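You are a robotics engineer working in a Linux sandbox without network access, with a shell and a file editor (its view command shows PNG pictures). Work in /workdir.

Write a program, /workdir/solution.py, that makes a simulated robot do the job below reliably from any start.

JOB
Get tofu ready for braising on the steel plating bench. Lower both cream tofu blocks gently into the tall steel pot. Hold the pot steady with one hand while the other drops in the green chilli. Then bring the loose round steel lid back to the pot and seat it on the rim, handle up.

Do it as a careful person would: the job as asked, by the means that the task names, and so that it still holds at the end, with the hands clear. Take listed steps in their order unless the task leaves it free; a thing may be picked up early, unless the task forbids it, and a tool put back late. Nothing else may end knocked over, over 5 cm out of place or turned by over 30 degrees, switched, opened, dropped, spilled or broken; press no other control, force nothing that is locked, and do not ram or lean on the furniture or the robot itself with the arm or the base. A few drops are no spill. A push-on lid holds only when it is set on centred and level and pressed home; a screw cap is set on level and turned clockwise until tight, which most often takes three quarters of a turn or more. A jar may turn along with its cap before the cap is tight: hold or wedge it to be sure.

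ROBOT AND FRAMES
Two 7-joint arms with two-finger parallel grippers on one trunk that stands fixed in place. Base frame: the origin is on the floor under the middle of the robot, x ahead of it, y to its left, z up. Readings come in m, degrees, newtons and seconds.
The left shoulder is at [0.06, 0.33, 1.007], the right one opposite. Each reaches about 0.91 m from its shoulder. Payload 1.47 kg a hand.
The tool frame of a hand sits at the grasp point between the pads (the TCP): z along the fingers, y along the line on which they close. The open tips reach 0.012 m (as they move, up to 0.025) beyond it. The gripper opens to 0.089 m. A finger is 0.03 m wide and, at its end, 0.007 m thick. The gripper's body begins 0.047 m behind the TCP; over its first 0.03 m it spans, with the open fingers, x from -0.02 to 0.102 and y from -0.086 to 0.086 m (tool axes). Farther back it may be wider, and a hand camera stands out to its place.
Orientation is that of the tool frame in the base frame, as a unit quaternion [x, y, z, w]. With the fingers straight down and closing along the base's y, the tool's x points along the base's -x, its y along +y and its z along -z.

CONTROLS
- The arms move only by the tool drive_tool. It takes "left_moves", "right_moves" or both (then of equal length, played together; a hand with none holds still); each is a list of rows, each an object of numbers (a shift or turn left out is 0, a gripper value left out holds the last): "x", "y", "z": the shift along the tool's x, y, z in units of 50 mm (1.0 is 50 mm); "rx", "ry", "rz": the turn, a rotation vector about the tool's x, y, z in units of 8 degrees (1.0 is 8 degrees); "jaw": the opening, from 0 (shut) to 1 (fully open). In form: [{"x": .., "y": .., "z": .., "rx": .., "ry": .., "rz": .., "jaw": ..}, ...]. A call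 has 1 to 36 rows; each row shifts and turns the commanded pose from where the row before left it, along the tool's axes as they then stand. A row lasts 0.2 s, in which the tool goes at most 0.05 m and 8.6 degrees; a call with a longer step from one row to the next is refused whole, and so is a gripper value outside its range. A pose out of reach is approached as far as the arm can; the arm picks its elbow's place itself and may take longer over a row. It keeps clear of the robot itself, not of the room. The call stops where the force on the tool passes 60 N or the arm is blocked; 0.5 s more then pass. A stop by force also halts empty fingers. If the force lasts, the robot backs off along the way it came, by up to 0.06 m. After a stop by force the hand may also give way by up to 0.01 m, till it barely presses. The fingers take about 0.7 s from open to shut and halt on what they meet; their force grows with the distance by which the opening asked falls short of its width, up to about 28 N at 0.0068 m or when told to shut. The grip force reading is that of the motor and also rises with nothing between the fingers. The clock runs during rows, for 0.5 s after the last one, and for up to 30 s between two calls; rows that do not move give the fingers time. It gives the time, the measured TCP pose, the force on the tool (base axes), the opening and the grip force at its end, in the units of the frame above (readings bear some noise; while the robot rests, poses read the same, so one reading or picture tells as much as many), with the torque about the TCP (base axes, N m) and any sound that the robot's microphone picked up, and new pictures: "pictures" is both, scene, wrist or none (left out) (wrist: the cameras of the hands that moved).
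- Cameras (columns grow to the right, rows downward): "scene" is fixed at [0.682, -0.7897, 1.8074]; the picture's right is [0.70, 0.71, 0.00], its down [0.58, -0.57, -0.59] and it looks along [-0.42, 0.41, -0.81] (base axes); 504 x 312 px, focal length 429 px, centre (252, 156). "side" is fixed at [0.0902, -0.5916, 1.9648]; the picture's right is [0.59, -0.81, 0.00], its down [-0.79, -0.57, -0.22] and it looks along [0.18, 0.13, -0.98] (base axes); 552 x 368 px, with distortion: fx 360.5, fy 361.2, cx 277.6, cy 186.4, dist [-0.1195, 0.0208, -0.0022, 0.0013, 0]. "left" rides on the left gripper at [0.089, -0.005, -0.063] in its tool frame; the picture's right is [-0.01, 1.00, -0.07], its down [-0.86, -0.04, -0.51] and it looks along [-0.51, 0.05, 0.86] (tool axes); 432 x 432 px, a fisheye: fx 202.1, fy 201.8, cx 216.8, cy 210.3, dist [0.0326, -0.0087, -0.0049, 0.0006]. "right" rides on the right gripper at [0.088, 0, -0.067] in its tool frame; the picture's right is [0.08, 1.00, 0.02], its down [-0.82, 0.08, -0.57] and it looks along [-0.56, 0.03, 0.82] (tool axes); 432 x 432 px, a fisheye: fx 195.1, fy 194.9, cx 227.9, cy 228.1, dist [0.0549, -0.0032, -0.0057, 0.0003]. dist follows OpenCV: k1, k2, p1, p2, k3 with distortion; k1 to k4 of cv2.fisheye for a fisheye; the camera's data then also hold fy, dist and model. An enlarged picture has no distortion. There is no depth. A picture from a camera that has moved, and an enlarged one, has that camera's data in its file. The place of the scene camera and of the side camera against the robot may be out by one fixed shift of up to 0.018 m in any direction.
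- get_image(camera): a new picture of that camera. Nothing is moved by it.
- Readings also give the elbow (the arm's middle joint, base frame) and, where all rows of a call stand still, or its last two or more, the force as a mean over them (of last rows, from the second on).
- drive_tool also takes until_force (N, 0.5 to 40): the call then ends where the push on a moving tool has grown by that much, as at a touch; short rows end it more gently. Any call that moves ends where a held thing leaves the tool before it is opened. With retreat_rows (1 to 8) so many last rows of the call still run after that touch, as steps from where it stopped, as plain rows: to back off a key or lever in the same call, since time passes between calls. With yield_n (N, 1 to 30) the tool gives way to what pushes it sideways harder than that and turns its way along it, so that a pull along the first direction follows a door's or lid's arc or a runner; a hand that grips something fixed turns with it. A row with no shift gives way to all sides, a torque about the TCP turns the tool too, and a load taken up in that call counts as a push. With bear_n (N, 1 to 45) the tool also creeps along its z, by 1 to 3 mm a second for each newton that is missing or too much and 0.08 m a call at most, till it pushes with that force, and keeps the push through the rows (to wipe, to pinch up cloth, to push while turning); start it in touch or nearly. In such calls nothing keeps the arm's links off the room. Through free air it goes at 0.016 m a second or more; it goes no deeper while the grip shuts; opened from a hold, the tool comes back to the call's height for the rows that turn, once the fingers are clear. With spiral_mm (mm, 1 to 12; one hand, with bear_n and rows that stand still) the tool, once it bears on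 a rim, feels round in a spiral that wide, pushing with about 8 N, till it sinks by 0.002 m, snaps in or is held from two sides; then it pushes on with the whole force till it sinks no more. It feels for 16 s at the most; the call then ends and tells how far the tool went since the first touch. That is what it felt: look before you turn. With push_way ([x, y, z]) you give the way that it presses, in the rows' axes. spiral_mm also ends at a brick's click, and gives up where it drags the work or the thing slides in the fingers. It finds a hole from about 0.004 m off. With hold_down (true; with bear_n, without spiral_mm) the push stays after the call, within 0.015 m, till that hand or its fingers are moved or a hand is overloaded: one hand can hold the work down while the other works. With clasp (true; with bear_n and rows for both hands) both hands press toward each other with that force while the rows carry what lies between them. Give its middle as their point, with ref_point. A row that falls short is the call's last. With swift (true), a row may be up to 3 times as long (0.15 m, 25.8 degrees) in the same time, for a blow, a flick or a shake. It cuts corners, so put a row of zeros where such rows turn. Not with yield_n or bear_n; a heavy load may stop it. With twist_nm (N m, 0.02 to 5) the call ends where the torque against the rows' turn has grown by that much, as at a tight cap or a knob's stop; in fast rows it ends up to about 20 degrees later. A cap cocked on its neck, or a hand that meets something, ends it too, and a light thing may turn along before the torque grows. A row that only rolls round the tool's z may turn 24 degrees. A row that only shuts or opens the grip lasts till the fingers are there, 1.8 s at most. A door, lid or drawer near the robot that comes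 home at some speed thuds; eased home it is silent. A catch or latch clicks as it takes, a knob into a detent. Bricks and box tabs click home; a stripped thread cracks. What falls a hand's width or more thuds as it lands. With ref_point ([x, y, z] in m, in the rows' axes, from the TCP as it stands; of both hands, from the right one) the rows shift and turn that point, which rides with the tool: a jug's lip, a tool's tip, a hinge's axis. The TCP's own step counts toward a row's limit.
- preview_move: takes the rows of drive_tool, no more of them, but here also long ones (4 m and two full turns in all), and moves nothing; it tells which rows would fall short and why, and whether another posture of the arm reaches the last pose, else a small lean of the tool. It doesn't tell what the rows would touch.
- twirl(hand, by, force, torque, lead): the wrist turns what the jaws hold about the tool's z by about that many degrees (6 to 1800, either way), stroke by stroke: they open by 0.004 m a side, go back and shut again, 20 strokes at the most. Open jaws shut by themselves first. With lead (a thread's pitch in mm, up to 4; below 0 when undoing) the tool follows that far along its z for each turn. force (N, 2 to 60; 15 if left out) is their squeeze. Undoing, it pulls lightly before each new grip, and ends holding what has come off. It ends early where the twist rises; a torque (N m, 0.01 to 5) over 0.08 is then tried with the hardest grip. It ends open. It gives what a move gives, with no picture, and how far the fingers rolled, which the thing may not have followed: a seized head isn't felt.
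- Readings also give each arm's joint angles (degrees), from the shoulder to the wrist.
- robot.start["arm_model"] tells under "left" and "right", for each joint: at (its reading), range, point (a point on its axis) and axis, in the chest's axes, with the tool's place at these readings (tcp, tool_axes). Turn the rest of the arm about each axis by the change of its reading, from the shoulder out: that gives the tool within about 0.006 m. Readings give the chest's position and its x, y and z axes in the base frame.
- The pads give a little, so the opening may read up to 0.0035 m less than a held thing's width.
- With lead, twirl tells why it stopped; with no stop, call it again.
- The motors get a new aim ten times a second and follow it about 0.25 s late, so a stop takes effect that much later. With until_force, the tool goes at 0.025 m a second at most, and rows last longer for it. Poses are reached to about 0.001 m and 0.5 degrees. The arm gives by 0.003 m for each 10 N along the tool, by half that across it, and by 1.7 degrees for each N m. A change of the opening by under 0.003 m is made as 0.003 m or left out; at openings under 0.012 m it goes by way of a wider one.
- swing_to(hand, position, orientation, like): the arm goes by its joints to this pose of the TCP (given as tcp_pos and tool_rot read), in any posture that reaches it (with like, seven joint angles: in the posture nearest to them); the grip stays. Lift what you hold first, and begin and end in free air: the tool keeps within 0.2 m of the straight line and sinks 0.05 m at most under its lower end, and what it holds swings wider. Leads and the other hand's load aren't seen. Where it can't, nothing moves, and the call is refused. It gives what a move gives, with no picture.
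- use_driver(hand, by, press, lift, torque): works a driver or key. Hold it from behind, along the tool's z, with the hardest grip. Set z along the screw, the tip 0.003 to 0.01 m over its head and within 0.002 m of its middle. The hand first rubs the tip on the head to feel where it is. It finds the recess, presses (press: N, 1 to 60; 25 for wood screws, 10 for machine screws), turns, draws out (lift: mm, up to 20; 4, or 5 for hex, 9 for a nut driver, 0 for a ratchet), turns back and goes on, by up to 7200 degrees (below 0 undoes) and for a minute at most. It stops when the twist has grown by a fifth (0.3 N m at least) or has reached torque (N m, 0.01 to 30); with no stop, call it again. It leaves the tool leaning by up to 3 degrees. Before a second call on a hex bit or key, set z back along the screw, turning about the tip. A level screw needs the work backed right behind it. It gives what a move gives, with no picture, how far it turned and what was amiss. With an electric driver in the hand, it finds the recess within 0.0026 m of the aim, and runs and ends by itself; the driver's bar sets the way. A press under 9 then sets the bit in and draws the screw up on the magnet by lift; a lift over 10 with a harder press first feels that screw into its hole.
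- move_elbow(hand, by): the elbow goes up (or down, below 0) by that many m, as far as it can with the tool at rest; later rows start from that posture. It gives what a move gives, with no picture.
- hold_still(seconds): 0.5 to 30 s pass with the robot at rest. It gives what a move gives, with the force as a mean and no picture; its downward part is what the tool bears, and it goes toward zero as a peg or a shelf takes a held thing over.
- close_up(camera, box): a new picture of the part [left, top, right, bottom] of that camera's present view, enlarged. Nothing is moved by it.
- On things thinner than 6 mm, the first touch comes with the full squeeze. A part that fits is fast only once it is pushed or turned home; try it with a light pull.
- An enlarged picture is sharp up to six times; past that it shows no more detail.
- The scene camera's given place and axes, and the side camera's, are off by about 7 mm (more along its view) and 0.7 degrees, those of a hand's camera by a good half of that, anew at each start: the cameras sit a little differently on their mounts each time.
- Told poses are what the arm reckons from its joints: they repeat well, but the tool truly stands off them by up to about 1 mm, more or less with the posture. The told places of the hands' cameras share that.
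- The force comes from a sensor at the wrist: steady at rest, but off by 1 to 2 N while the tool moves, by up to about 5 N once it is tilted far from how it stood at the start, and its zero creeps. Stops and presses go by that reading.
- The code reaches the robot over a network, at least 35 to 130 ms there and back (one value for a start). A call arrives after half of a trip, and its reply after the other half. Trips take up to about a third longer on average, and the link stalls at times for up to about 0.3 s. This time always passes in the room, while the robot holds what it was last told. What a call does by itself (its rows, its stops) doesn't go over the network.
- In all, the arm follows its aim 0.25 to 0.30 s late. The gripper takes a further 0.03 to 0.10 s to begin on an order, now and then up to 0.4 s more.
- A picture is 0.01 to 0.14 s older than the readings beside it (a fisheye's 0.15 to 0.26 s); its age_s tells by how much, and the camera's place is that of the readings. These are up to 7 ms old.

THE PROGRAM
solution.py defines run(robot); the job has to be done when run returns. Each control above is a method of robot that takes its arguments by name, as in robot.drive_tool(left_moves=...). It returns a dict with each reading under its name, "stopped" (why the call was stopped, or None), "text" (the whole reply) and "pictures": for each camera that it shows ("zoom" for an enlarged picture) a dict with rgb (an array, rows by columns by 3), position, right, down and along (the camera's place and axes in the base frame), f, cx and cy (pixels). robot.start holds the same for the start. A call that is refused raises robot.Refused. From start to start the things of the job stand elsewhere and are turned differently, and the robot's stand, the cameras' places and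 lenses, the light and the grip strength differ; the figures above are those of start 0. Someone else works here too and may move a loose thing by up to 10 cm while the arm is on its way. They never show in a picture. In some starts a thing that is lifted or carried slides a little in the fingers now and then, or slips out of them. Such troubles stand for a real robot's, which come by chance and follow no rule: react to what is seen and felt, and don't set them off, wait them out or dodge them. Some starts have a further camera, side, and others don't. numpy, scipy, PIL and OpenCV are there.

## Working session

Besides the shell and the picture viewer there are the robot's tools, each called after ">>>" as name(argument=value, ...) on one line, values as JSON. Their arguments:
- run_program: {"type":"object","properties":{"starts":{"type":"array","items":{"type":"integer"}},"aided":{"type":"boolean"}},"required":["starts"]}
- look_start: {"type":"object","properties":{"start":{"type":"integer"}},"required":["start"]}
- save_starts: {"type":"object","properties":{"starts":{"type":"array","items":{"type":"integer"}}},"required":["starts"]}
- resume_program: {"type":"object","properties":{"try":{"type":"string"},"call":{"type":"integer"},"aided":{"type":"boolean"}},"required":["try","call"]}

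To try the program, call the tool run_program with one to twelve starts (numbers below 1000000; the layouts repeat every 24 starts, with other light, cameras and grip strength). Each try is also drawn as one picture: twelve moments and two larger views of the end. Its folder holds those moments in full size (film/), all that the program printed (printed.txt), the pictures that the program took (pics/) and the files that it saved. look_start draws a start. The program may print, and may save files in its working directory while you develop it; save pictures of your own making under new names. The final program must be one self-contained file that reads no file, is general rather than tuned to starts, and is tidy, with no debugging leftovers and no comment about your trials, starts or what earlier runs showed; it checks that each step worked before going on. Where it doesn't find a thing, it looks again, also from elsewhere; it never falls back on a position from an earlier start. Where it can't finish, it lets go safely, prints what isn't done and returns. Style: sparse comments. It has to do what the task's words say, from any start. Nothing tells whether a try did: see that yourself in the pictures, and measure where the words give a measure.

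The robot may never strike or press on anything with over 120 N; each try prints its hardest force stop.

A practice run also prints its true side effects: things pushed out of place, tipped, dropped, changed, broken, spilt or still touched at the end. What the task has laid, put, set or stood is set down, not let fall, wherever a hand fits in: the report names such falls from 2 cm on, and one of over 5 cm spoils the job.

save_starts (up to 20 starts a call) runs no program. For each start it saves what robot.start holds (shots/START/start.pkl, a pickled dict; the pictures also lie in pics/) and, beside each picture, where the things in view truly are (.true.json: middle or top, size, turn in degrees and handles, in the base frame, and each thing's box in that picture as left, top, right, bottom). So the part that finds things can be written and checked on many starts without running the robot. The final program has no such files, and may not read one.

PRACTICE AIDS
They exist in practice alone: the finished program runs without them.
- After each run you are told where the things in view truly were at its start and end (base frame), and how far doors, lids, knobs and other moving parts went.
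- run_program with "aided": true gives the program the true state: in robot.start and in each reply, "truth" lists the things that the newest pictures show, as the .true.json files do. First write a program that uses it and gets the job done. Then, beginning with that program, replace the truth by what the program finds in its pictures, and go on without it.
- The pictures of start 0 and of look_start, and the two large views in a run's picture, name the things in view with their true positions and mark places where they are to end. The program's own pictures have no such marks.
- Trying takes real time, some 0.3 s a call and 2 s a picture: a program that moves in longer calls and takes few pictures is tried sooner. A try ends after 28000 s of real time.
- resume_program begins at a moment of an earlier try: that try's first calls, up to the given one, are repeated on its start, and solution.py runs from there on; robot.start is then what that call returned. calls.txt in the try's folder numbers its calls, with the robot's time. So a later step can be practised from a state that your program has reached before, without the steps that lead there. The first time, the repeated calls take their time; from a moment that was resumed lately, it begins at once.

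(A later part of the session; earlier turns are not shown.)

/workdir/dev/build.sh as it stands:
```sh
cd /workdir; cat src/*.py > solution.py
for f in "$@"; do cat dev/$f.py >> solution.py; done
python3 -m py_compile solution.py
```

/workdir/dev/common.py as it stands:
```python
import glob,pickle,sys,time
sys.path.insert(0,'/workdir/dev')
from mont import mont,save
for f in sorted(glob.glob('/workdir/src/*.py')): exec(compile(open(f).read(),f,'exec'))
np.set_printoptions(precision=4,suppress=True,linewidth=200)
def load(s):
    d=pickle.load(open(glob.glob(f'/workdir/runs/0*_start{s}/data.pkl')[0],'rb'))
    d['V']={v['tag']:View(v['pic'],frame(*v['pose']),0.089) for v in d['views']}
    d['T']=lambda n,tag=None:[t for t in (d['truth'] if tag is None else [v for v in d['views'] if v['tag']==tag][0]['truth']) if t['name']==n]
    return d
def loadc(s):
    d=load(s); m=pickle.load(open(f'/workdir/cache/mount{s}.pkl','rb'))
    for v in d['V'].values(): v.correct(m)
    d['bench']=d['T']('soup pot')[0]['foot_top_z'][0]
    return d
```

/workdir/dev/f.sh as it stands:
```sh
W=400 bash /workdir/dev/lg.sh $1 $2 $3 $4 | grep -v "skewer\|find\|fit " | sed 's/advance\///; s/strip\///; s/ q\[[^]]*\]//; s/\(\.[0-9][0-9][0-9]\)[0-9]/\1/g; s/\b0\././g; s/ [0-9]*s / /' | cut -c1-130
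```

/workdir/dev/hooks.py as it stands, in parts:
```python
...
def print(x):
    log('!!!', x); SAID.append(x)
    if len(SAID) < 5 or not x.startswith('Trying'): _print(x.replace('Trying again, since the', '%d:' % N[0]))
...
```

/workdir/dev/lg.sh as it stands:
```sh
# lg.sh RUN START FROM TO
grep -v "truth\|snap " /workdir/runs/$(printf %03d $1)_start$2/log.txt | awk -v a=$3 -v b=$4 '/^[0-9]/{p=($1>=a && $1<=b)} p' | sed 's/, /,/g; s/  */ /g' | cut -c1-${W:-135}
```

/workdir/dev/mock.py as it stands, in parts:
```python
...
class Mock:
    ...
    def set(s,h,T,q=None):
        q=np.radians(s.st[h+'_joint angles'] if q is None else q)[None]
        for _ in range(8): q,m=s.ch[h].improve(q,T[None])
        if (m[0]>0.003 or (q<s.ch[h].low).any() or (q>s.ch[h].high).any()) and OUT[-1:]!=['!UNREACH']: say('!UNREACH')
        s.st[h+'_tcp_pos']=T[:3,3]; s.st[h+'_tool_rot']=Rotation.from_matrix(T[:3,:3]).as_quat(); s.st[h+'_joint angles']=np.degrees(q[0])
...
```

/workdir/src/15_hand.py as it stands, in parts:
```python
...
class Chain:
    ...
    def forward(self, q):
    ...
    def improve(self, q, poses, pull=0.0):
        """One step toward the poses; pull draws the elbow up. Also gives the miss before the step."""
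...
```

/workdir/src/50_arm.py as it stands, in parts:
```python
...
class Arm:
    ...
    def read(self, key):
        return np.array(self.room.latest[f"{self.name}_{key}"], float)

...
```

```bash
cd /workdir; cat dev/m.sh; cat dev/mock.py
```

```text
cd /workdir/dev; k=$1; shift; A=(); B=(); i=0; for n in "$@"; do if (( i++ % 2 )); then B+=($n); else A+=($n); fi; done
python3 mock.py $k ${A[@]} > /tmp/a.txt 2>&1 & python3 mock.py $k ${B[@]} > /tmp/b.txt 2>&1; wait; cat /tmp/a.txt /tmp/b.txt | grep -v "^trouble" | sort -s -n -k1,1
import os; os.environ['OMP_NUM_THREADS']=os.environ['OPENBLAS_NUM_THREADS']='1'
import common
from common import *
import traceback
class Mock:
    class Refused(Exception): pass
    def __init__(s,start):
        s.start=start; s.st=dict(start); s.ch={h:Chain(start,h) for h in('left','right')}; s.rows=0
    def pose(s,h): return frame(s.st[h+'_tcp_pos'],Rotation.from_quat(s.st[h+'_tool_rot']).as_matrix())
    def set(s,h,T,q=None):
        q=np.radians(s.st[h+'_joint angles'] if q is None else q)[None]
        for _ in range(8): q,m=s.ch[h].improve(q,T[None])
        if (m[0]>0.003 or (q<s.ch[h].low).any() or (q>s.ch[h].high).any()) and OUT[-1:]!=['!UNREACH']: say('!UNREACH')
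        s.st[h+'_tcp_pos']=T[:3,3]; s.st[h+'_tool_rot']=Rotation.from_matrix(T[:3,:3]).as_quat(); s.st[h+'_joint angles']=np.degrees(q[0])
    def drive_tool(s,left_moves=None,right_moves=None,**k):
        h='left' if left_moves else 'right'; T=s.pose(h)
        for r in left_moves or right_moves:
            g=lambda *a:np.array([r.get(x,0.) for x in a]); s.rows+=1
            assert norm(g('x','y','z'))<=1 and norm(g('rx','ry','rz'))*8<=8.6
            T=T@frame(g('x','y','z')*.05,turn(np.radians(8*g('rx','ry','rz'))))
            if 'jaw' in r: s.st[h+'_finger_gap']=max(r['jaw']*.089,0.008); s.st[h+'_finger_force']=4
            s.set(h,T)
        return dict(s.st,stopped=None)
    def swing_to(s,hand,position,orientation,like):
        say('sw'); s.set(hand,frame(position,Rotation.from_quat(orientation).as_matrix()),like); return s.st
    def move_elbow(s,hand,by):
        T=s.pose(hand); q=np.radians(s.st[hand+'_joint angles'])[None]; c=s.ch[hand]; say('e')
        for i in range(30):
            p=c.improve(q,T[None],0.3)[0]
            for _ in range(3): p=c.improve(p,T[None])[0]
            if (p<c.low+.05).any() or (p>c.high-.05).any(): break
            q=p
        s.set(hand,T,np.degrees(q[0])); return s.st
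    def hold_still(s,seconds): return s.st
OUT=[]
def say(x): OUT.append(x)
def world(n):
    w=pickle.load(open(f'/workdir/cache/world{n%24}.pkl','rb')); room=Room(Mock(w['start']))
    room.pot,room.lid,room.chilli,room.tongs=Pot(**w['pot']),Lid(**w['lid']),Chilli(**w['chilli']),Tongs(**w['tongs'])
    room.blocks=[Block(**b) for b in w['blocks'][:2]]; room.bench=Bench.__new__(Bench); vars(room.bench).update(w['bench']); room.height=room.bench.height
    for t in room.things()[1:]: t.foot=at_height(t.foot,room.height)
    room.near,room.far=sorted((room.near,room.far),key=lambda a:norm(a.chain.shoulder-room.pot.foot))
    if n>=24:
        rng=np.random.default_rng(n); t=[room.pot,room.chilli,room.lid,min(room.blocks,key=lambda b:norm(b.foot-room.pot.foot))][(n//24-1)%4]; f=t.foot
        for _ in range(100):
            t.foot=f+rng.uniform(.05,.1)*heading(rng.uniform(0,360))
            if room.free(t.body()*[1,1,0]+room.height*UP,[t]).min()>0.008 or (t is room.pot and room.free(t.foot[None],[t])[0]>0.09): break
        else: t.foot=f
        say('%s%s'%(t.NAME,(t.foot-f)[:2].round(2)))
    room.far.park(); room.near.swing(next(room.lookouts(room.pot.foot,0.46,0,15))); del OUT[-2:]
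    return room
Room.snap=lambda s,*a:[None,None]
Room.spot=lambda s,*a,**k:True
Room.glance=lambda s,*a:None
Room.agrees=lambda s,*a:True
common.print=lambda x:say('!'+x[20:])
common.fit=lambda t,*a,**k:(t,9)
def trace(name,show=lambda a,r:''):
    if not hasattr(common,name): return
    f=getattr(common,name)
    def g(*a,**k):
        t=time.time(); r=f(*a,**k); say(name.replace('plan_','')[:5]+show(a,r)+('[%ds]'%(time.time()-t) if time.time()-t>6 else '')); return r
    setattr(common,name,g)


trace('nudge_tongs'); trace('lower'); trace('slide_pot',lambda a,r:'%s y%d'%(a[1][:2,3].round(2),azimuth(a[1][:3,0])));trace('hold_pot',lambda a,r:'%.1f'%next(plan_hold(a[0],a[0].pot))[0])
_p=common.pick
def p(room,thing,grip,*a,**k): say('<%s %.1f>'%(thing.NAME[:3],grip.cost)); return _p(room,thing,grip,*a,**k)
common.pick=p
_r=Arm.route
def r(s,start,j,goal,*a,**k):
    path=_r(s,start,j,goal,*a,**k)
    if path is None and not k: say('x'+s.name[0])
    return path
common.landed_in_pot=lambda room,t,shown: norm(t.foot-room.pot.foot)<.09 and (t is room.chilli or shown(None) or True)
common.find=lambda *a:[]
_sh=common.shed; common.shed=lambda *a:_sh(*a) or True
Arm.route=r
if __name__=='__main__':
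    for n in map(int,sys.argv[2:]):
        OUT.clear(); room=world(n); t=time.time()
        try:
            if 't' in sys.argv[1]: common.tofu_into_pot(room)
            room.blocks=[]
            if 'c' in sys.argv[1]: common.chilli_into_pot(room)
            room.chilli=None
            if 'l' in sys.argv[1]: common.lid_onto_pot(room)
        except Trouble as e: say('FAIL %s @%s'%(e,[f.name+':%d'%f.lineno for f in traceback.extract_tb(e.__traceback__) if len(f.name)>1][2:]))
        print(n,' '.join(OUT),'| %ds %drows'%(time.time()-t,room.robot.rows),flush=True)
```

```bash
cd /workdir/dev; grep "^7 \|^12 \|^21 " /tmp/a.txt /tmp/b.txt | sed 's/\(xr \)\+/xr /g' | cut -c1-420; sed -i "s/OUT\[-1:\]!=\['!UNREACH'\]: say('!UNREACH')/not (OUT and OUT[-1].startswith('!UNR')): say('!UNR%s %.3f'%(np.degrees(q[0]).round().astype(int).tolist(),m[0]))/" mock.py; sed -i "s/c=s.ch\[hand\]; say('e')/c=s.ch[hand]; say('e'+(str(np.degrees(q[0]).round().astype(int).tolist()) if os.environ.get('V') else ''))/" mock.py; cd ..; V=1 timeout 500 bash dev/m.sh t 14 22 20 | cut -c1-600; python3 - <<'E'
import pickle
print(pickle.load(open('/workdir/shots/0/start.pkl','rb'))['arm_model']['right']['range'])
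E
```

```text
/tmp/a.txt:12 <tof 1.1> <tof 0.0> e <tof 0.0> e lower <pot 0.0> slide[ 0.3  -0.51] y132 <ton 0.8> xl xl xl xl xl xl xl xl xl xl xl xl !the left arm found no way. sw <ton 0.7> <tof 0.4> e sw <tof 0.0> lower <pot 0.0> e slide[ 0.4  -0.51] y132 <chi 0.9> hold_0.9 <lid 0.0> | 79s 1406rows
/tmp/b.txt:7 <tof 0.2> sw <tof 0.1> e !UNREACH xr !the right arm found no way. xr !the right arm found no way. xr !the right arm found no way. xr !the right arm found no way. xr !the right arm found no way. xr !the right arm found no way. xr !the right arm found no way. xr !the right arm found no way. xr !the right arm found no way. xr !the right arm found no way. xr !the right arm found no way. xr !the right arm fou
/tmp/b.txt:21 <tof 0.2> e e <tof 0.0> lower <tof 0.1> <tof 0.0> lower <pot 0.0> slide[ 0.28 -0.55] y91 e <chi 1.2> hold_0.9 xr !the right arm found no way. sw <chi 1.3> hold_0.9 e <pot 0.1> slide[ 0.15 -0.57] y116 e e <lid 0.5> e | 57s 1063rows
14 <tof 0.0> <tof 0.0> <tof 0.0> lower <ton 0.3> <tof 0.0> <tof 0.0> e[-110, -76, 94, 97, 26, 78, 87] !UNR[-116, -116, 68, 95, 65, 100, 70] 0.000 e[-166, -68, 94, 83, 85, 125, 27] !UNR[-175, -89, 59, 79, 124, 156, 40] 0.000 sw <tof 0.0> lower | 18s 848rows
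20 <tof 0.4> <tof 0.1> sw <tof 0.0> e[22, -50, -31, 129, -15, 91, -61] lower <tof 0.4> <tof 0.0> xr !UNR[12, 29, 8, 40, 170, -97, -159] 0.000 sw lower | 6s 519rows
22 <tof 1.3> <tof 0.0> e[-68, -52, 95, 128, 3, 46, 88] e[-113, -48, 128, 78, 3, 92, -57] !UNR[-122, -116, 34, 74, 89, 137, -94] 0.000 e[-126, -90, 43, 101, 98, 145, -116] <tof 0.0> xr sw lower <pot 0.0> slide[ 0.43 -0.44] y58 <ton 1.0> sw <tof 0.1> <tof 0.0> lower sw <pot 0.0> slide[ 0.43 -0.39] y58 | 20s 903rows
[[-175.0, 175.0], [-116.0, 118.0], [-175.0, 175.0], [-3.0, 181.0], [-175.0, 175.0], [-95.0, 178.0], [-175.0, 175.0]]
```

```bash
cd /workdir/dev; python3 - <<'E'
s=open('mock.py').read()
a=s.index("        for i in range(30):\n            p=c.improve"); b=s.index("        s.set(hand,T,np.degrees(q[0])); return s.st\n    def hold")
s=s[:a]+'''        z=lambda q:c.forward(q)[1][0,3,2]; top=z(q)+by
        for i in range(60):
            F,P,A=c.forward(q); n=np.linalg.svd(np.c_[np.cross(A[0],F[0,:3,3]-P[0]),A[0]].T)[2][-1]
            p=max((q+.05*n,q-.05*n),key=z)
            for _ in range(3): p=c.improve(p,T[None])[0]
            if (p<c.low+.05).any() or (p>c.high-.05).any() or z(p)<z(q) or z(q)>top: break
            q=p
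'''+s[b:]
open('mock.py','w').write(s)
E
cd ..; timeout 570 bash dev/m.sh tcl 7 12 21 14 22 | sed 's/\(x[rl] \)\+/x /g' | cut -c1-400
```

```text
7 <tof 0.2> sw <tof 0.1> e sw <tof 0.0> lower <tof 0.2> <tof 0.0> lower <chi 0.0> e hold_0.9 <lid 0.0> | 9s 846rows
12 <tof 1.1> <tof 0.0> e <tof 0.0> lower <pot 0.0> slide[ 0.3  -0.51] y132 <ton 0.8> x !the left arm found no way. sw <ton 0.7> <tof 0.4> e sw <tof 0.0> lower <pot 0.0> e slide[ 0.4  -0.51] y132 <chi 0.9> hold_0.9 <lid 0.0> | 83s 1406rows
14 <tof 0.0> <tof 0.0> <tof 0.0> lower <ton 0.3> <tof 0.0> <tof 0.0> e x sw <tof 0.0> lower <chi 0.4> hold_0.8 <lid 0.0> e | 26s 1137rows
21 <tof 0.2> e <tof 0.0> lower <tof 0.1> <tof 0.0> lower <pot 0.0> slide[ 0.28 -0.55] y91 e <chi 1.2> hold_0.9 e <pot 0.1> slide[ 0.15 -0.57] y116 e e <lid 0.5> e | 32s 844rows
22 <tof 1.3> <tof 0.0> e sw <tof 0.0> lower <pot 0.0> slide[ 0.43 -0.44] y58 <ton 1.0> e sw <tof 0.1> <tof 0.0> lower sw <pot 0.0> slide[ 0.43 -0.39] y58 <chi 2.6> hold_1.0 e <lid 0.1> e | 23s 1160rows
```

```bash
cd /workdir; grep -n "truth" dev/hooks.py; bash dev/build.sh; cp solution.py bak/v128.py; bash dev/build.sh hooks
```

```text
22:    if 'truth' in r and control == 'get_image':
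23:        log('   truth', [(t['name'].split()[-1], t['centre'], t.get('top_z') or t.get('yaw')) for t in r['truth'] if t['name'] in ('tofu block', 'soup pot', 'tongs', 'chilli', 'pot lid')])
33:    REC['snaps'].append(dict(where=_where(), tool=room.near.pose, gap=room.near.gap, load=room.near.load, mount=room.mount, height=room.height, truth=room.latest.get('truth'),
```

>>> run_program(starts=[273,284,285,286,287,288,289,290,291,292,293], aided=false)

```text
start 273: the program ran to its end; ended at 492 s after 263 calls; force stops 0; side effects: none; picture: runs/128_start273/film.png
truly, at the start (base frame, m): tofu block middle [0.519, -0.336, 0.827]; soup pot middle [0.409, -0.483, 0.902], turned 29.0 degrees; tofu block middle [0.611, -0.24, 0.827]; chilli middle [0.524, -0.222, 0.822], turned -56.0 degrees; pot lid middle [0.102, -0.614, 0.832], turned 131.0 degrees
truly, at the end (base frame, m): tofu block middle [0.443, -0.469, 0.852]; soup pot middle [0.411, -0.486, 0.902], turned 30.0 degrees; tofu block middle [0.38, -0.502, 0.852]; chilli middle [0.417, -0.479, 0.893], turned 16.0 degrees; pot lid middle [0.408, -0.488, 1.012], turned -150.0 degrees
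truly, parts that move: induction plate heat dial turns from 210 (shut) to 0 (open) degrees: 210 at the start, 210 to 210 on the way, 210 at the end

start 284: the program ran to its end; ended at 445 s after 230 calls; force stops 0; side effects: none; picture: runs/128_start284/film.png
truly, at the start (base frame, m): tofu block middle [0.471, -0.379, 0.837]; soup pot middle [0.305, -0.457, 0.912], turned -141.0 degrees; tofu block middle [0.558, -0.283, 0.837]; chilli middle [0.442, -0.274, 0.832], turned -164.0 degrees; pot lid middle [0.047, -0.764, 0.842], turned 33.0 degrees
truly, at the end (base frame, m): tofu block middle [0.321, -0.427, 0.862]; soup pot middle [0.305, -0.457, 0.912], turned -141.0 degrees; tofu block middle [0.289, -0.488, 0.862]; chilli middle [0.347, -0.453, 0.875], turned -46.0 degrees; pot lid middle [0.305, -0.457, 1.022], turned 40.0 degrees
truly, parts that move: induction plate heat dial turns from 210 (shut) to 0 (open) degrees: 210 at the start, 210 to 210 on the way, 210 at the end

start 285: the program ran to its end; ended at 503 s after 252 calls; force stops 0; side effects: none; picture: runs/128_start285/film.png
truly, at the start (base frame, m): tofu block middle [0.348, -0.633, 0.844]; soup pot middle [0.152, -0.574, 0.919], turned 117.0 degrees; tofu block middle [0.477, -0.648, 0.844]; chilli middle [0.596, -0.58, 0.839], turned 58.0 degrees; pot lid middle [-0.066, -0.524, 0.849], turned 176.0 degrees
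truly, at the end (base frame, m): tofu block middle [0.18, -0.562, 0.869]; soup pot middle [0.15, -0.576, 0.919], turned 117.0 degrees; tofu block middle [0.119, -0.586, 0.869]; chilli middle [0.152, -0.606, 0.842], turned 0.0 degrees; pot lid middle [0.15, -0.577, 1.029], turned -60.0 degrees
truly, parts that move: induction plate heat dial turns from 210 (shut) to 0 (open) degrees: 210 at the start, 210 to 210 on the way, 210 at the end

start 286: the program ran to its end; ended at 893 s after 491 calls; force stops 0; side effects: none; picture: runs/128_start286/film.png
truly, at the start (base frame, m): tofu block middle [0.57, -0.284, 0.839]; soup pot middle [0.43, -0.391, 0.915], turned 58.0 degrees; tofu block middle [0.656, -0.186, 0.84]; chilli middle [0.694, -0.07, 0.835], turned 177.0 degrees; pot lid middle [0.234, -0.567, 0.845], turned 61.0 degrees
truly, at the end (base frame, m): tofu block middle [0.45, -0.354, 0.865]; soup pot middle [0.434, -0.385, 0.915], turned 52.0 degrees; tofu block middle [0.417, -0.418, 0.865]; chilli middle [0.44, -0.39, 0.837], turned 151.0 degrees; pot lid middle [0.434, -0.383, 1.025], turned 50.0 degrees
truly, parts that move: induction plate heat dial turns from 210 (shut) to 0 (open) degrees: 210 at the start, 210 to 210 on the way, 210 at the end; rice cooker lid latch turns from 0 (shut) to 20 (open) degrees: -0 at the start, -0 to -0 on the way, -0 at the end; rice cooker lid turns from 0 (shut) to 88 (open) degrees: -0 at the start, -0 to -0 on the way, -0 at the end; microwave time dial turns from 0 (shut) to 330 (open) degrees: 0 at the start, 0 to 0 on the way, 0 at the end; fan switch turns from 0 (shut) to 34 (open) degrees: -0 at the start, -0 to -0 on the way, -0 at the end
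159: right hand lost what it held.
448: fingers missed the lid.

start 287: the program ran to its end; ended at 610 s after 311 calls; force stops 0; side effects: none; picture: runs/128_start287/film.png
truly, at the start (base frame, m): tofu block middle [0.559, -0.263, 0.843]; soup pot middle [0.475, -0.398, 0.918], turned -41.0 degrees; tofu block middle [0.638, -0.16, 0.843]; chilli middle [0.624, -0.041, 0.838], turned -172.0 degrees; pot lid middle [0.193, -0.636, 0.848], turned 88.0 degrees
truly, at the end (base frame, m): tofu block middle [0.489, -0.357, 0.868]; soup pot middle [0.478, -0.392, 0.918], turned -40.0 degrees; tofu block middle [0.467, -0.419, 0.858]; chilli middle [0.499, -0.393, 0.843], turned -107.0 degrees; pot lid middle [0.478, -0.393, 1.028], turned 140.0 degrees
truly, parts that move: induction plate heat dial turns from 210 (shut) to 0 (open) degrees: 210 at the start, 210 to 210 on the way, 210 at the end

start 288: the program ran to its end; ended at 1286 s after 716 calls; force stops 0; side effects: tongs tipped; chilli on the floor; tongs was pushed out of place; picture: runs/128_start288/film.png
truly, at the start (base frame, m): tofu block middle [0.524, -0.366, 0.834]; soup pot middle [0.385, -0.459, 0.909], turned 83.0 degrees; tofu block middle [0.623, -0.277, 0.834]; chilli middle [0.562, -0.183, 0.829], turned -128.0 degrees; pot lid middle [0.065, -0.669, 0.839], turned -112.0 degrees
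truly, at the end (base frame, m): tofu block middle [0.348, -0.454, 0.859]; soup pot middle [0.338, -0.486, 0.909], turned 85.0 degrees; tofu block middle [0.513, -0.377, 0.842]; chilli middle [0.257, 0.055, 0.007], turned -6.0 degrees; pot lid middle [0.065, -0.669, 0.839], turned -112.0 degrees
truly, parts that move: induction plate heat dial turns from 210 (shut) to 0 (open) degrees: 210 at the start, 210 to 210 on the way, 210 at the end; microwave time dial turns from 0 (shut) to 330 (open) degrees: 0 at the start, 0 to 0 on the way, 0 at the end
204: right hand lost what it held.
219: right hand lost what it held.
245: tofu block or something near it has moved.
261: right hand lost what it held.
Stopped, since every try went wrong. Not done: both tofu blocks into the pot; the chilli into the held pot; the lid onto the pot.

start 289: the program ran to its end; ended at 603 s after 340 calls; force stops 0; side effects: none; picture: runs/128_start289/film.png
truly, at the start (base frame, m): tofu block middle [0.534, -0.345, 0.827]; soup pot middle [0.403, -0.518, 0.902], turned 144.0 degrees; tofu block middle [0.629, -0.252, 0.827]; chilli middle [0.536, -0.165, 0.822], turned -124.0 degrees; pot lid middle [0.159, -0.637, 0.832], turned 115.0 degrees; takeaway tray middle [0.322, -0.74, 0.836], turned -136.0 degrees; takeaway tray middle [0.322, -0.74, 0.83], turned -136.0 degrees; induction plate heat dial middle [0.652, -0.466, 0.849], turned to 210.0 degrees (shut 210.0, open 0.0)
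truly, at the end (base frame, m): tofu block middle [0.433, -0.501, 0.852]; soup pot middle [0.403, -0.518, 0.902], turned 144.0 degrees; tofu block middle [0.374, -0.534, 0.852]; chilli middle [0.403, -0.518, 0.827], turned 112.0 degrees; pot lid middle [0.404, -0.519, 1.012], turned 140.0 degrees
truly, parts that move: induction plate heat dial turns from 210 (shut) to 0 (open) degrees: 210 at the start, 210 to 210 on the way, 210 at the end; microwave time dial turns from 0 (shut) to 330 (open) degrees: 0 at the start, 0 to 0 on the way, 0 at the end
72: right hand lost what it held.
95: fingers missed the tofu block.

start 290: the program ran to its end; ended at 532 s after 294 calls; force stops 0; side effects: none; picture: runs/128_start290/film.png
truly, at the start (base frame, m): tofu block middle [0.541, -0.309, 0.84]; soup pot middle [0.427, -0.439, 0.915], turned -35.0 degrees; tofu block middle [0.634, -0.218, 0.84]; chilli middle [0.583, -0.355, 0.835], turned -139.0 degrees; pot lid middle [0.077, -0.688, 0.846], turned -39.0 degrees
truly, at the end (base frame, m): tofu block middle [0.394, -0.426, 0.866]; soup pot middle [0.399, -0.394, 0.915], turned -40.0 degrees; tofu block middle [0.404, -0.366, 0.866]; chilli middle [0.375, -0.398, 0.84], turned 83.0 degrees; pot lid middle [0.398, -0.396, 1.026], turned -40.0 degrees
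truly, parts that move: induction plate heat dial turns from 210 (shut) to 0 (open) degrees: 210 at the start, 210 to 210 on the way, 210 at the end; fan switch turns from 0 (shut) to 34 (open) degrees: -0 at the start, -0 to -0 on the way, -0 at the end; rice cooker lid latch turns from 0 (shut) to 20 (open) degrees: -0 at the start, -0 to -0 on the way, -0 at the end

start 291: the program ran to its end; ended at 898 s after 497 calls; force stops 0; side effects: none; picture: runs/128_start291/film.png
truly, at the start (base frame, m): tofu block middle [0.557, -0.275, 0.833]; soup pot middle [0.424, -0.371, 0.908], turned 125.0 degrees; tofu block middle [0.644, -0.175, 0.833]; chilli middle [0.56, -0.065, 0.828], turned 129.0 degrees; pot lid middle [0.262, -0.527, 0.838], turned 159.0 degrees
truly, at the end (base frame, m): tofu block middle [0.4, -0.341, 0.858]; soup pot middle [0.381, -0.371, 0.908], turned 124.0 degrees; tofu block middle [0.651, -0.188, 0.827]; chilli middle [0.56, -0.065, 0.828], turned 129.0 degrees; pot lid middle [0.262, -0.527, 0.838], turned 159.0 degrees
truly, parts that move: induction plate heat dial turns from 210 (shut) to 0 (open) degrees: 210 at the start, 210 to 210 on the way, 210 at the end
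217: tofu block or something near it has moved.
241: tofu block or something near it has moved.
251: tofu block or something near it has moved.
266: right arm found no way.
Stopped, since every try went wrong. Not done: both tofu blocks into the pot; the chilli into the held pot; the lid onto the pot.

start 292: the program ran to its end; ended at 604 s after 320 calls; force stops 0; side effects: none; picture: runs/128_start292/film.png
truly, at the start (base frame, m): tofu block middle [0.57, -0.334, 0.831]; soup pot middle [0.431, -0.388, 0.906], turned -40.0 degrees; tofu block middle [0.657, -0.239, 0.832]; chilli middle [0.671, -0.092, 0.826], turned -168.0 degrees; pot lid middle [0.208, -0.606, 0.836], turned -66.0 degrees
truly, at the end (base frame, m): tofu block middle [0.448, -0.359, 0.856]; soup pot middle [0.43, -0.387, 0.906], turned -39.0 degrees; tofu block middle [0.413, -0.416, 0.856]; chilli middle [0.425, -0.385, 0.831], turned 146.0 degrees; pot lid middle [0.431, -0.387, 1.016], turned -40.0 degrees
truly, parts that move: induction plate heat dial turns from 210 (shut) to 0 (open) degrees: 210 at the start, 210 to 210 on the way, 210 at the end; microwave time dial turns from 0 (shut) to 330 (open) degrees: 0 at the start, 0 to 0 on the way, 0 at the end

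start 293: the program ran to its end; ended at 602 s after 316 calls; force stops 0; side effects: none; picture: runs/128_start293/film.png
truly, at the start (base frame, m): tofu block middle [0.546, -0.352, 0.826]; soup pot middle [0.402, -0.486, 0.901], turned -34.0 degrees; tofu block middle [0.642, -0.262, 0.826]; chilli middle [0.44, -0.276, 0.821], turned 25.0 degrees; pot lid middle [0.114, -0.615, 0.831], turned 137.0 degrees
truly, at the end (base frame, m): tofu block middle [0.332, -0.446, 0.851]; soup pot middle [0.317, -0.476, 0.901], turned -30.0 degrees; tofu block middle [0.301, -0.505, 0.851]; chilli middle [0.294, -0.467, 0.823], turned 63.0 degrees; pot lid middle [0.314, -0.475, 1.011], turned -30.0 degrees
truly, parts that move: induction plate heat dial turns from 210 (shut) to 0 (open) degrees: 210 at the start, 210 to 210 on the way, 210 at the end; microwave time dial turns from 0 (shut) to 330 (open) degrees: 0 at the start, 0 to 0 on the way, 0 at the end
```

```bash
cd /workdir; bash dev/f.sh 128 288 140 270 | grep -v "look/travel\|squeeze" | cut -c1-110
```

```text
145 pick/travel r[.704,-.294,.910] F[.3,-.1,.5] g21.6/.0 
149 pick/move r[.704,-.294,.885] F[.6,.1,.2] g21.6/.0 
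150 pick/feel/move r[.705,-.295,.850] F[.8,.0,.5] g21.6/.1 
151 pick/jaw r[.705,-.295,.850] F[.5,.9,.6] g4.1/25.8 
152 lift/move r[.705,-.295,.895] F[.6,.1,-2.0] g4.1/26.1 
153 travel r[.680,-.230,.980] F[2.0,2.1,-2.3] g4.1/26.0 
 weight right 2.3
155 move r[.681,-.229,.948] F[2.2,1.9,2.9] g4.1/26.0 
156 travel l[.684,-.147,1.035] F[.8,.1,-.7] g54.7/.0 
 weight left .6
158 feel/move l[.728,-.187,1.022] F[.6,.3,-.2] g54.7/.1 
159 jaw l[.729,-.186,1.020] F[1.9,.7,-.7] g18.0/27.8 
160 shed/jaw r[.680,-.23,.948] F[2.0,2.2,-.2] g10.1/.0 
 weight right .2
162 shed/push_off/move r[.666,-.253,.972] F[1.4,1.6,-.2] g10.1/.1 
163 shed/push_off/move r[.637,-.280,.908] F[1.3,1.9,.0] g10.1/.1 
164 shed/push_off r[.667,-.235,.879] F[1.4,.6,2.3] g10.1/.4 
165 shed/push_off r[.668,-.234,.877] F[2.4,.5,2.5] g10.1/1.0 
166 shed/wipe/move l[.744,-.172,1.056] F[-4.0,-2.6,-12.9] g18.0/27.4 
 weight left 12.1
 weight left 12.0
 weight left 12.0
170 regrip/jaw r[.672,-.227,.888] F[2.4,2.9,2.9] g35.5/.1 
171 regrip/feel/move r[.690,-.219,.970] F[1.8,2.1,-.3] g35.5/.1 
172 regrip/jaw r[.690,-.219,.970] F[1.8,2.1,-.3] g49.7/.0 
173 regrip r[.664,-.254,.990] F[2.2,2.1,.0] g49.7/.1 
174 regrip/jaw r[.664,-.253,.990] F[2.0,2.0,.0] g35.5/.1 
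175 regrip/feel/move r[.698,-.206,.980] F[2.0,2.1,-.2] g35.5/.2 
176 regrip/jaw r[.699,-.207,.981] F[3.1,1.8,.2] g4.1/26.0 
177 withdraw/jaw l[.748,-.168,1.066] F[1.0,.3,-.6] g55.2/.2 
178 withdraw/move l[.704,-.129,1.078] F[1.0,-.2,-.6] g55.2/.1 
179 withdraw/park/travel l[.332,.330,1.248] F[.3,-.1,.1] g55.2/.0 
180 lift/move r[.698,-.206,1.025] F[1.9,2.1,-2.4] g4.1/26.0 
181 set_down/travel r[.705,-.295,.891] F[.3,-.1,.5] g4.1/26.4 
182 set_down/feel/move r[.705,-.295,.855] F[.7,.1,.4] g4.1/25.7 TOUCH
183 set_down/feel/move r[.705,-.295,.854] F[.7,.0,.1] g4.1/26.2 TOUCH
184 set_down/feel/move r[.705,-.295,.853] F[.9,-.1,1.2] g4.1/25.8 TOUCH
185 set_down/feel/move r[.705,-.295,.853] F[.8,.0,.6] g4.1/26.0 TOUCH
186 set_down/feel/move r[.705,-.295,.852] F[.6,.1,1.0] g4.1/25.7 TOUCH
187 set_down/let_go/jaw r[.704,-.295,.851] F[.6,.2,.4] g22.1/.1 
188 set_down/let_go/move r[.704,-.295,.911] F[.8,.2,.4] g22.1/.1 
197 lower/pick/travel r[.585,-.254,.952] F[-.1,.1,.2] g43.9/.0 
201 lower/pick/move r[.586,-.255,.927] F[.0,.1,.4] g43.9/.0 
202 lower/pick/feel/move r[.585,-.254,.891] F[.1,.0,.4] g43.9/.3 
204 lower/lift/move r[.586,-.254,.936] F[-.1,.2,.1] g26.4/.0 the held thing left the tool
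!!! Trying again,since the right hand lost what it held.
205 recovering/clear_hands/let_go/jaw r[.585,-.254,.937] F[-.2,.1,.1] g30.5/.1 
206 recovering/clear_hands/let_go/move r[.586,-.254,1.048] F[-.1,.1,-.1] g30.5/.0 
211 lower/pick/travel r[.576,-.242,.952] F[.0,.5,.3] g43.7/.1 
215 lower/pick/move r[.575,-.242,.926] F[-.2,.5,.1] g43.7/.0 
216 lower/pick/feel/move r[.576,-.242,.892] F[.4,.4,.3] g43.7/.1 
218 lower/lift/move r[.576,-.242,.937] F[.4,.3,-1.8] g24.7/4.3 
219 lower/hover_over_pot/travel r[.577,-.242,1.018] F[.3,.3,-.3] g25.9/.0 the held thing left the tool
!!! Trying again,since the right hand lost what it held.
220 recovering/clear_hands/let_go/jaw r[.576,-.242,1.018] F[.2,.4,-.1] g30.0/.0 
221 recovering/clear_hands/let_go/move r[.576,-.242,1.049] F[.2,.4,-.2] g30.0/.1 
242 lower/pick/travel r[.604,-.133,.952] F[.2,.2,.4] g43.9/.1 
!!! Trying again,since the tofu block or something near it has moved.
246 recovering/clear_hands/let_go/jaw r[.604,-.133,.952] F[.1,.3,.2] g48.0/.0 
247 recovering/clear_hands/let_go/move r[.604,-.133,1.048] F[.1,.3,.1] g48.0/.1 
252 lower/pick/travel r[.617,-.118,.951] F[.0,.1,.2] g43.9/.1 
256 lower/pick/move r[.619,-.117,.928] F[-.5,.3,.0] g43.9/.1 
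257 lower/pick/feel/move r[.618,-.117,.890] F[-.4,.2,.0] g43.9/.1 
260 lower/lift/move r[.618,-.117,.935] F[.0,-.1,-1.4] g24.5/3.5 
261 lower/hover_over_pot/travel r[.607,-.186,1.026] F[-.3,.2,-.2] g26.4/.0 the held thing left the tool
!!! Trying again,since the right hand lost what it held.
262 recovering/clear_hands/let_go/jaw r[.607,-.186,1.026] F[-.2,.0,.2] g30.5/.1 
263 recovering/clear_hands/let_go/move r[.606,-.186,1.048] F[-.2,.0,.1] g30.5/.0 
268 lower/pick/travel r[.611,-.163,.932] F[.1,.2,.3] g44.4/.0 
!!! Trying again,since the tofu block or something near it has moved.
```

View /workdir/runs/128_start288/film.png

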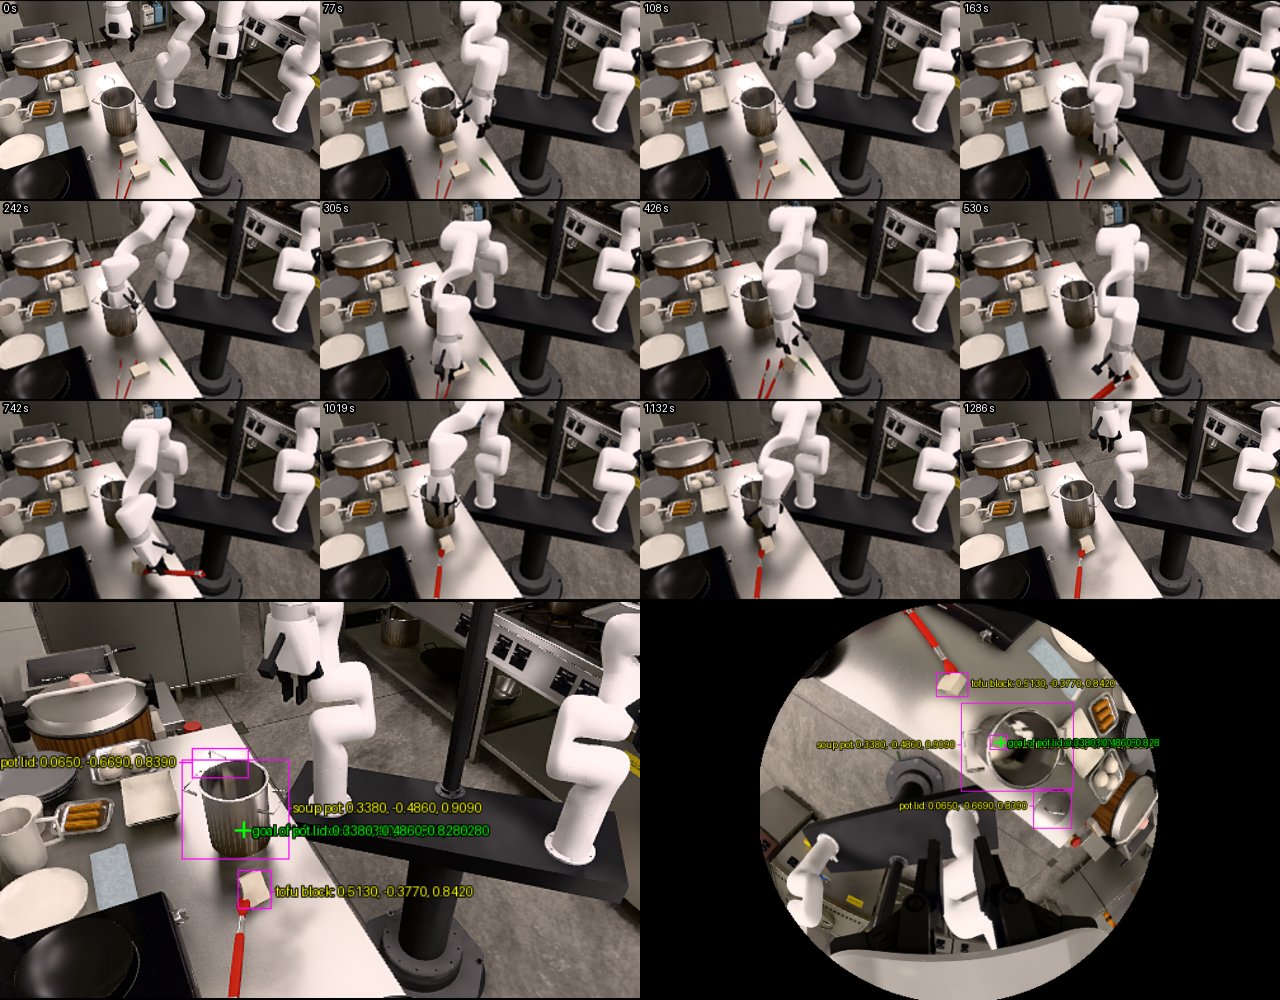

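```bash
cd /workdir; bash dev/f.sh 128 291 160 275 | grep -v "look/travel\|squeeze" | cut -c1-110; grep -n "skewer" runs/128_start291/log.txt | head -20
```

```text
160 shed/push_back r[.546,-.345,.857] F[-.6,.6,1.7] g16.1/.0 
161 shed/push_back/feel/move l[.546,-.201,1.003] F[.2,-.5,-1.9] g18.0/22.0 TOUCH
162 shed/push_back/feel/move l[.546,-.207,.999] F[.2,1.1,-.5] g18.0/21.5 
163 shed/push_back/move l[.546,-.202,1.004] F[.0,-.3,-1.8] g18.0/22.0 
164 shed/push_back/move r[.554,-.384,.892] F[-.6,.6,1.9] g16.1/.1 
165 shed/push_back/move r[.551,-.318,.955] F[-.4,.4,1.7] g10.1/.0 
166 shed/push_back/move l[.546,-.206,.997] F[.2,-.2,-1.5] g18.0/21.8 
167 shed/push_off/move r[.551,-.319,.956] F[-.3,.4,2.0] g10.1/.1 
168 shed/push_off/move r[.552,-.349,.924] F[-.6,.4,2.2] g10.1/.1 
169 shed/push_off r[.547,-.317,.894] F[1.6,-16.1,23.2] g14.4/10.1 
170 shed/push_off r[.537,-.289,.870] F[-.8,-.2,6.6] g10.3/1.5 
171 shed/push_off r[.542,-.3,.876] F[-.5,-.3,4.8] g10.1/.4 the held thing left the tool
172 shed/push_off r[.541,-.299,.875] F[-.4,-.2,4.9] g10.1/.1 
173 shed/push_off r[.540,-.294,.870] F[-.5,.4,5.7] g10.1/.2 
174 shed/push_off r[.541,-.294,.869] F[-.7,1.1,5.8] g10.1/.3 
175 shed/push_off r[.540,-.295,.869] F[-.6,.7,5.4] g10.1/.1 
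176 shed/push_off r[.540,-.295,.869] F[-.7,.9,5.2] g10.1/.2 
177 shed/wipe/move l[.539,-.174,1.017] F[14.1,-33.6,-34.0] g18.0/22.1 
 weight left 33.9
 weight left 34.1
 weight left 34.1
181 regrip/jaw r[.536,-.264,.882] F[-20.2,34.6,34.3] g31.7/.1 
182 regrip/feel/move r[.536,-.265,.896] F[-.5,.9,2.7] g35.5/.0 TOUCH
183 regrip/jaw r[.536,-.265,.895] F[-.5,.5,2.5] g49.7/.0 
184 regrip r[.541,-.304,.970] F[-.3,.6,2.3] g49.7/.0 
185 regrip/jaw r[.540,-.305,.970] F[-.6,.7,2.4] g35.5/.1 
186 regrip/feel/move r[.532,-.255,.940] F[-.7,.8,2.0] g35.5/.0 
187 regrip/jaw r[.532,-.255,.940] F[2.3,2.1,2.3] g3.6/19.5 
188 withdraw/jaw l[.543,-.174,1.027] F[.3,-.1,.5] g55.2/.0 
189 withdraw/move l[.497,-.153,1.057] F[.3,-.2,.5] g55.2/.0 
190 withdraw/park/travel l[.330,.331,1.245] F[.1,-.1,-.2] g55.2/.1 
191 lift/move r[.532,-.256,.985] F[-.5,.7,-.2] g3.6/19.4 
192 set_down/travel r[.715,-.174,.889] F[-.3,.4,-1.7] g3.6/19.0 
193 set_down/feel/move r[.715,-.176,.846] F[-.4,-.6,.6] g3.6/19.1 TOUCH
194 set_down/let_go/jaw r[.715,-.175,.845] F[-.2,1.2,1.7] g21.6/.1 
195 set_down/let_go/move r[.715,-.176,.905] F[-.1,.4,.4] g22.1/.0 
200 nudge_tongs/pick/travel r[.723,-.179,.908] F[.4,.5,-.3] g22.1/.2 
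204 nudge_tongs/pick/move r[.723,-.177,.884] F[.0,.6,.4] g22.1/.0 
205 nudge_tongs/pick/feel/move r[.722,-.177,.848] F[.0,.5,.2] g22.1/.0 
206 nudge_tongs/pick/jaw r[.722,-.176,.848] F[-.3,1.8,.2] g4.1/19.7 
207 nudge_tongs/move r[.725,-.191,.85] F[-.2,6.7,-1.3] g4.1/19.0 
208 nudge_tongs/let_go/jaw r[.724,-.189,.848] F[.2,.5,.3] g22.1/.2 
209 nudge_tongs/let_go/move r[.725,-.195,.910] F[-.1,.4,-.2] g22.1/.0 
214 lower/pick/travel r[.637,-.161,.952] F[.1,.0,.4] g43.9/.0 
!!! Trying again,since the tofu block or something near it has moved.
218 recovering/clear_hands/let_go/jaw r[.636,-.161,.953] F[-.1,.1,.0] g48.0/.0 
219 recovering/clear_hands/let_go/move r[.636,-.162,1.048] F[.0,.0,-.5] g48.0/.2 
224 nudge_tongs/pick/travel r[.725,-.189,.909] F[-.1,.5,.1] g22.1/.0 
228 nudge_tongs/pick/move r[.726,-.189,.882] F[.2,.2,-.3] g22.1/.0 
229 nudge_tongs/pick/feel/move r[.726,-.189,.849] F[.2,.3,.3] g22.1/.1 
230 nudge_tongs/pick/jaw r[.726,-.188,.849] F[.1,2.5,.1] g4.1/19.6 
231 nudge_tongs/move r[.729,-.201,.849] F[-.6,8.0,-.2] g4.1/19.4 
232 nudge_tongs/let_go/jaw r[.728,-.198,.849] F[.3,.3,.2] g22.1/.0 
233 nudge_tongs/let_go/move r[.730,-.207,.911] F[.2,.5,.1] g22.1/.0 
238 lower/pick/travel r[.637,-.192,.952] F[-.1,.4,1.1] g43.9/.1 
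!!! Trying again,since the tofu block or something near it has moved.
242 recovering/clear_hands/let_go/jaw r[.637,-.192,.952] F[.1,.5,.7] g48.0/.0 
243 recovering/clear_hands/let_go/move r[.636,-.192,1.047] F[.4,.4,.2] g48.0/.2 
248 lower/pick/travel r[.635,-.173,.952] F[-.3,.3,.6] g43.9/.0 
!!! Trying again,since the tofu block or something near it has moved.
252 recovering/clear_hands/let_go/jaw r[.635,-.173,.952] F[.0,.2,-.2] g48.0/.1 
253 recovering/clear_hands/let_go/move r[.635,-.173,1.048] F[.3,.1,-.5] g48.0/.0 
258 pick/travel r[.717,-.201,.908] F[.3,.2,-.1] g22.1/.2 
262 pick/move r[.718,-.202,.884] F[.2,.5,.1] g22.1/.0 
263 pick/feel/move r[.718,-.201,.848] F[.1,.4,.3] g22.1/.1 
264 pick/jaw r[.718,-.200,.848] F[-.2,2.1,.0] g4.1/19.3 
265 lift/move r[.716,-.200,.887] F[-.5,3.2,-11.0] g4.1/20.2 
266 travel r[.573,-.198,.939] F[.0,.4,.2] g4.1/19.1 
!!! Trying again,since the right arm found no way.
267 recovering/clear_hands/set_down/travel r[.718,-.200,.887] F[.2,.6,-1.5] g4.1/19.4 
268 recovering/clear_hands/set_down/feel/move r[.718,-.202,.845] F[.4,-.2,.5] g4.1/19.4 TOUCH
269 recovering/clear_hands/set_down/let_go/jaw r[.717,-.201,.845] F[-.6,.3,3.0] g22.1/.1 
270 recovering/clear_hands/set_down/let_go/move r[.717,-.201,.904] F[.1,.5,.3] g22.1/.1 
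271 recovering/clear_hands/let_go/jaw r[.717,-.201,.904] F[.0,.5,-.2] g25.9/.1 
272 recovering/clear_hands/let_go/move r[.717,-.201,1.048] F[.3,.3,-.4] g25.9/.1 
69:   skewer [-0.0322  1.      0.27    0.272 ]
92:   skewer [-0.0459  1.      0.27    0.272 ]
117:   skewer [-0.0672 -1.      0.272   0.272 ]
150:   skewer [ 0.015 -1.     0.19   0.258]
151:   skewer [ 0.015 -1.     0.19   0.258]
152:   skewer [ 0.015 -1.     0.19   0.258]
153:   skewer [ 0.015 -1.     0.19   0.258]
154:   skewer [ 0.015 -1.     0.19   0.258]
155:   skewer [ 0.015 -1.     0.19   0.258]
156:   skewer [ 0.015 -1.     0.19   0.258]
157:   skewer [ 0.015 -1.     0.19   0.258]
158:   skewer [ 0.015 -1.     0.19   0.258]
159:   skewer [ 0.015 -1.     0.19   0.258]
160:   skewer [ 0.015 -1.     0.19   0.258]
161:   skewer [ 0.015 -1.     0.19   0.258]
162:   skewer [ 0.015 -1.     0.19   0.258]
163:   skewer [ 0.015 -1.     0.19   0.258]
164:   skewer [ 0.015 -1.     0.19   0.258]
165:   skewer [ 0.015 -1.     0.19   0.258]
166:   skewer [ 0.015 -1.     0.19   0.258]
```

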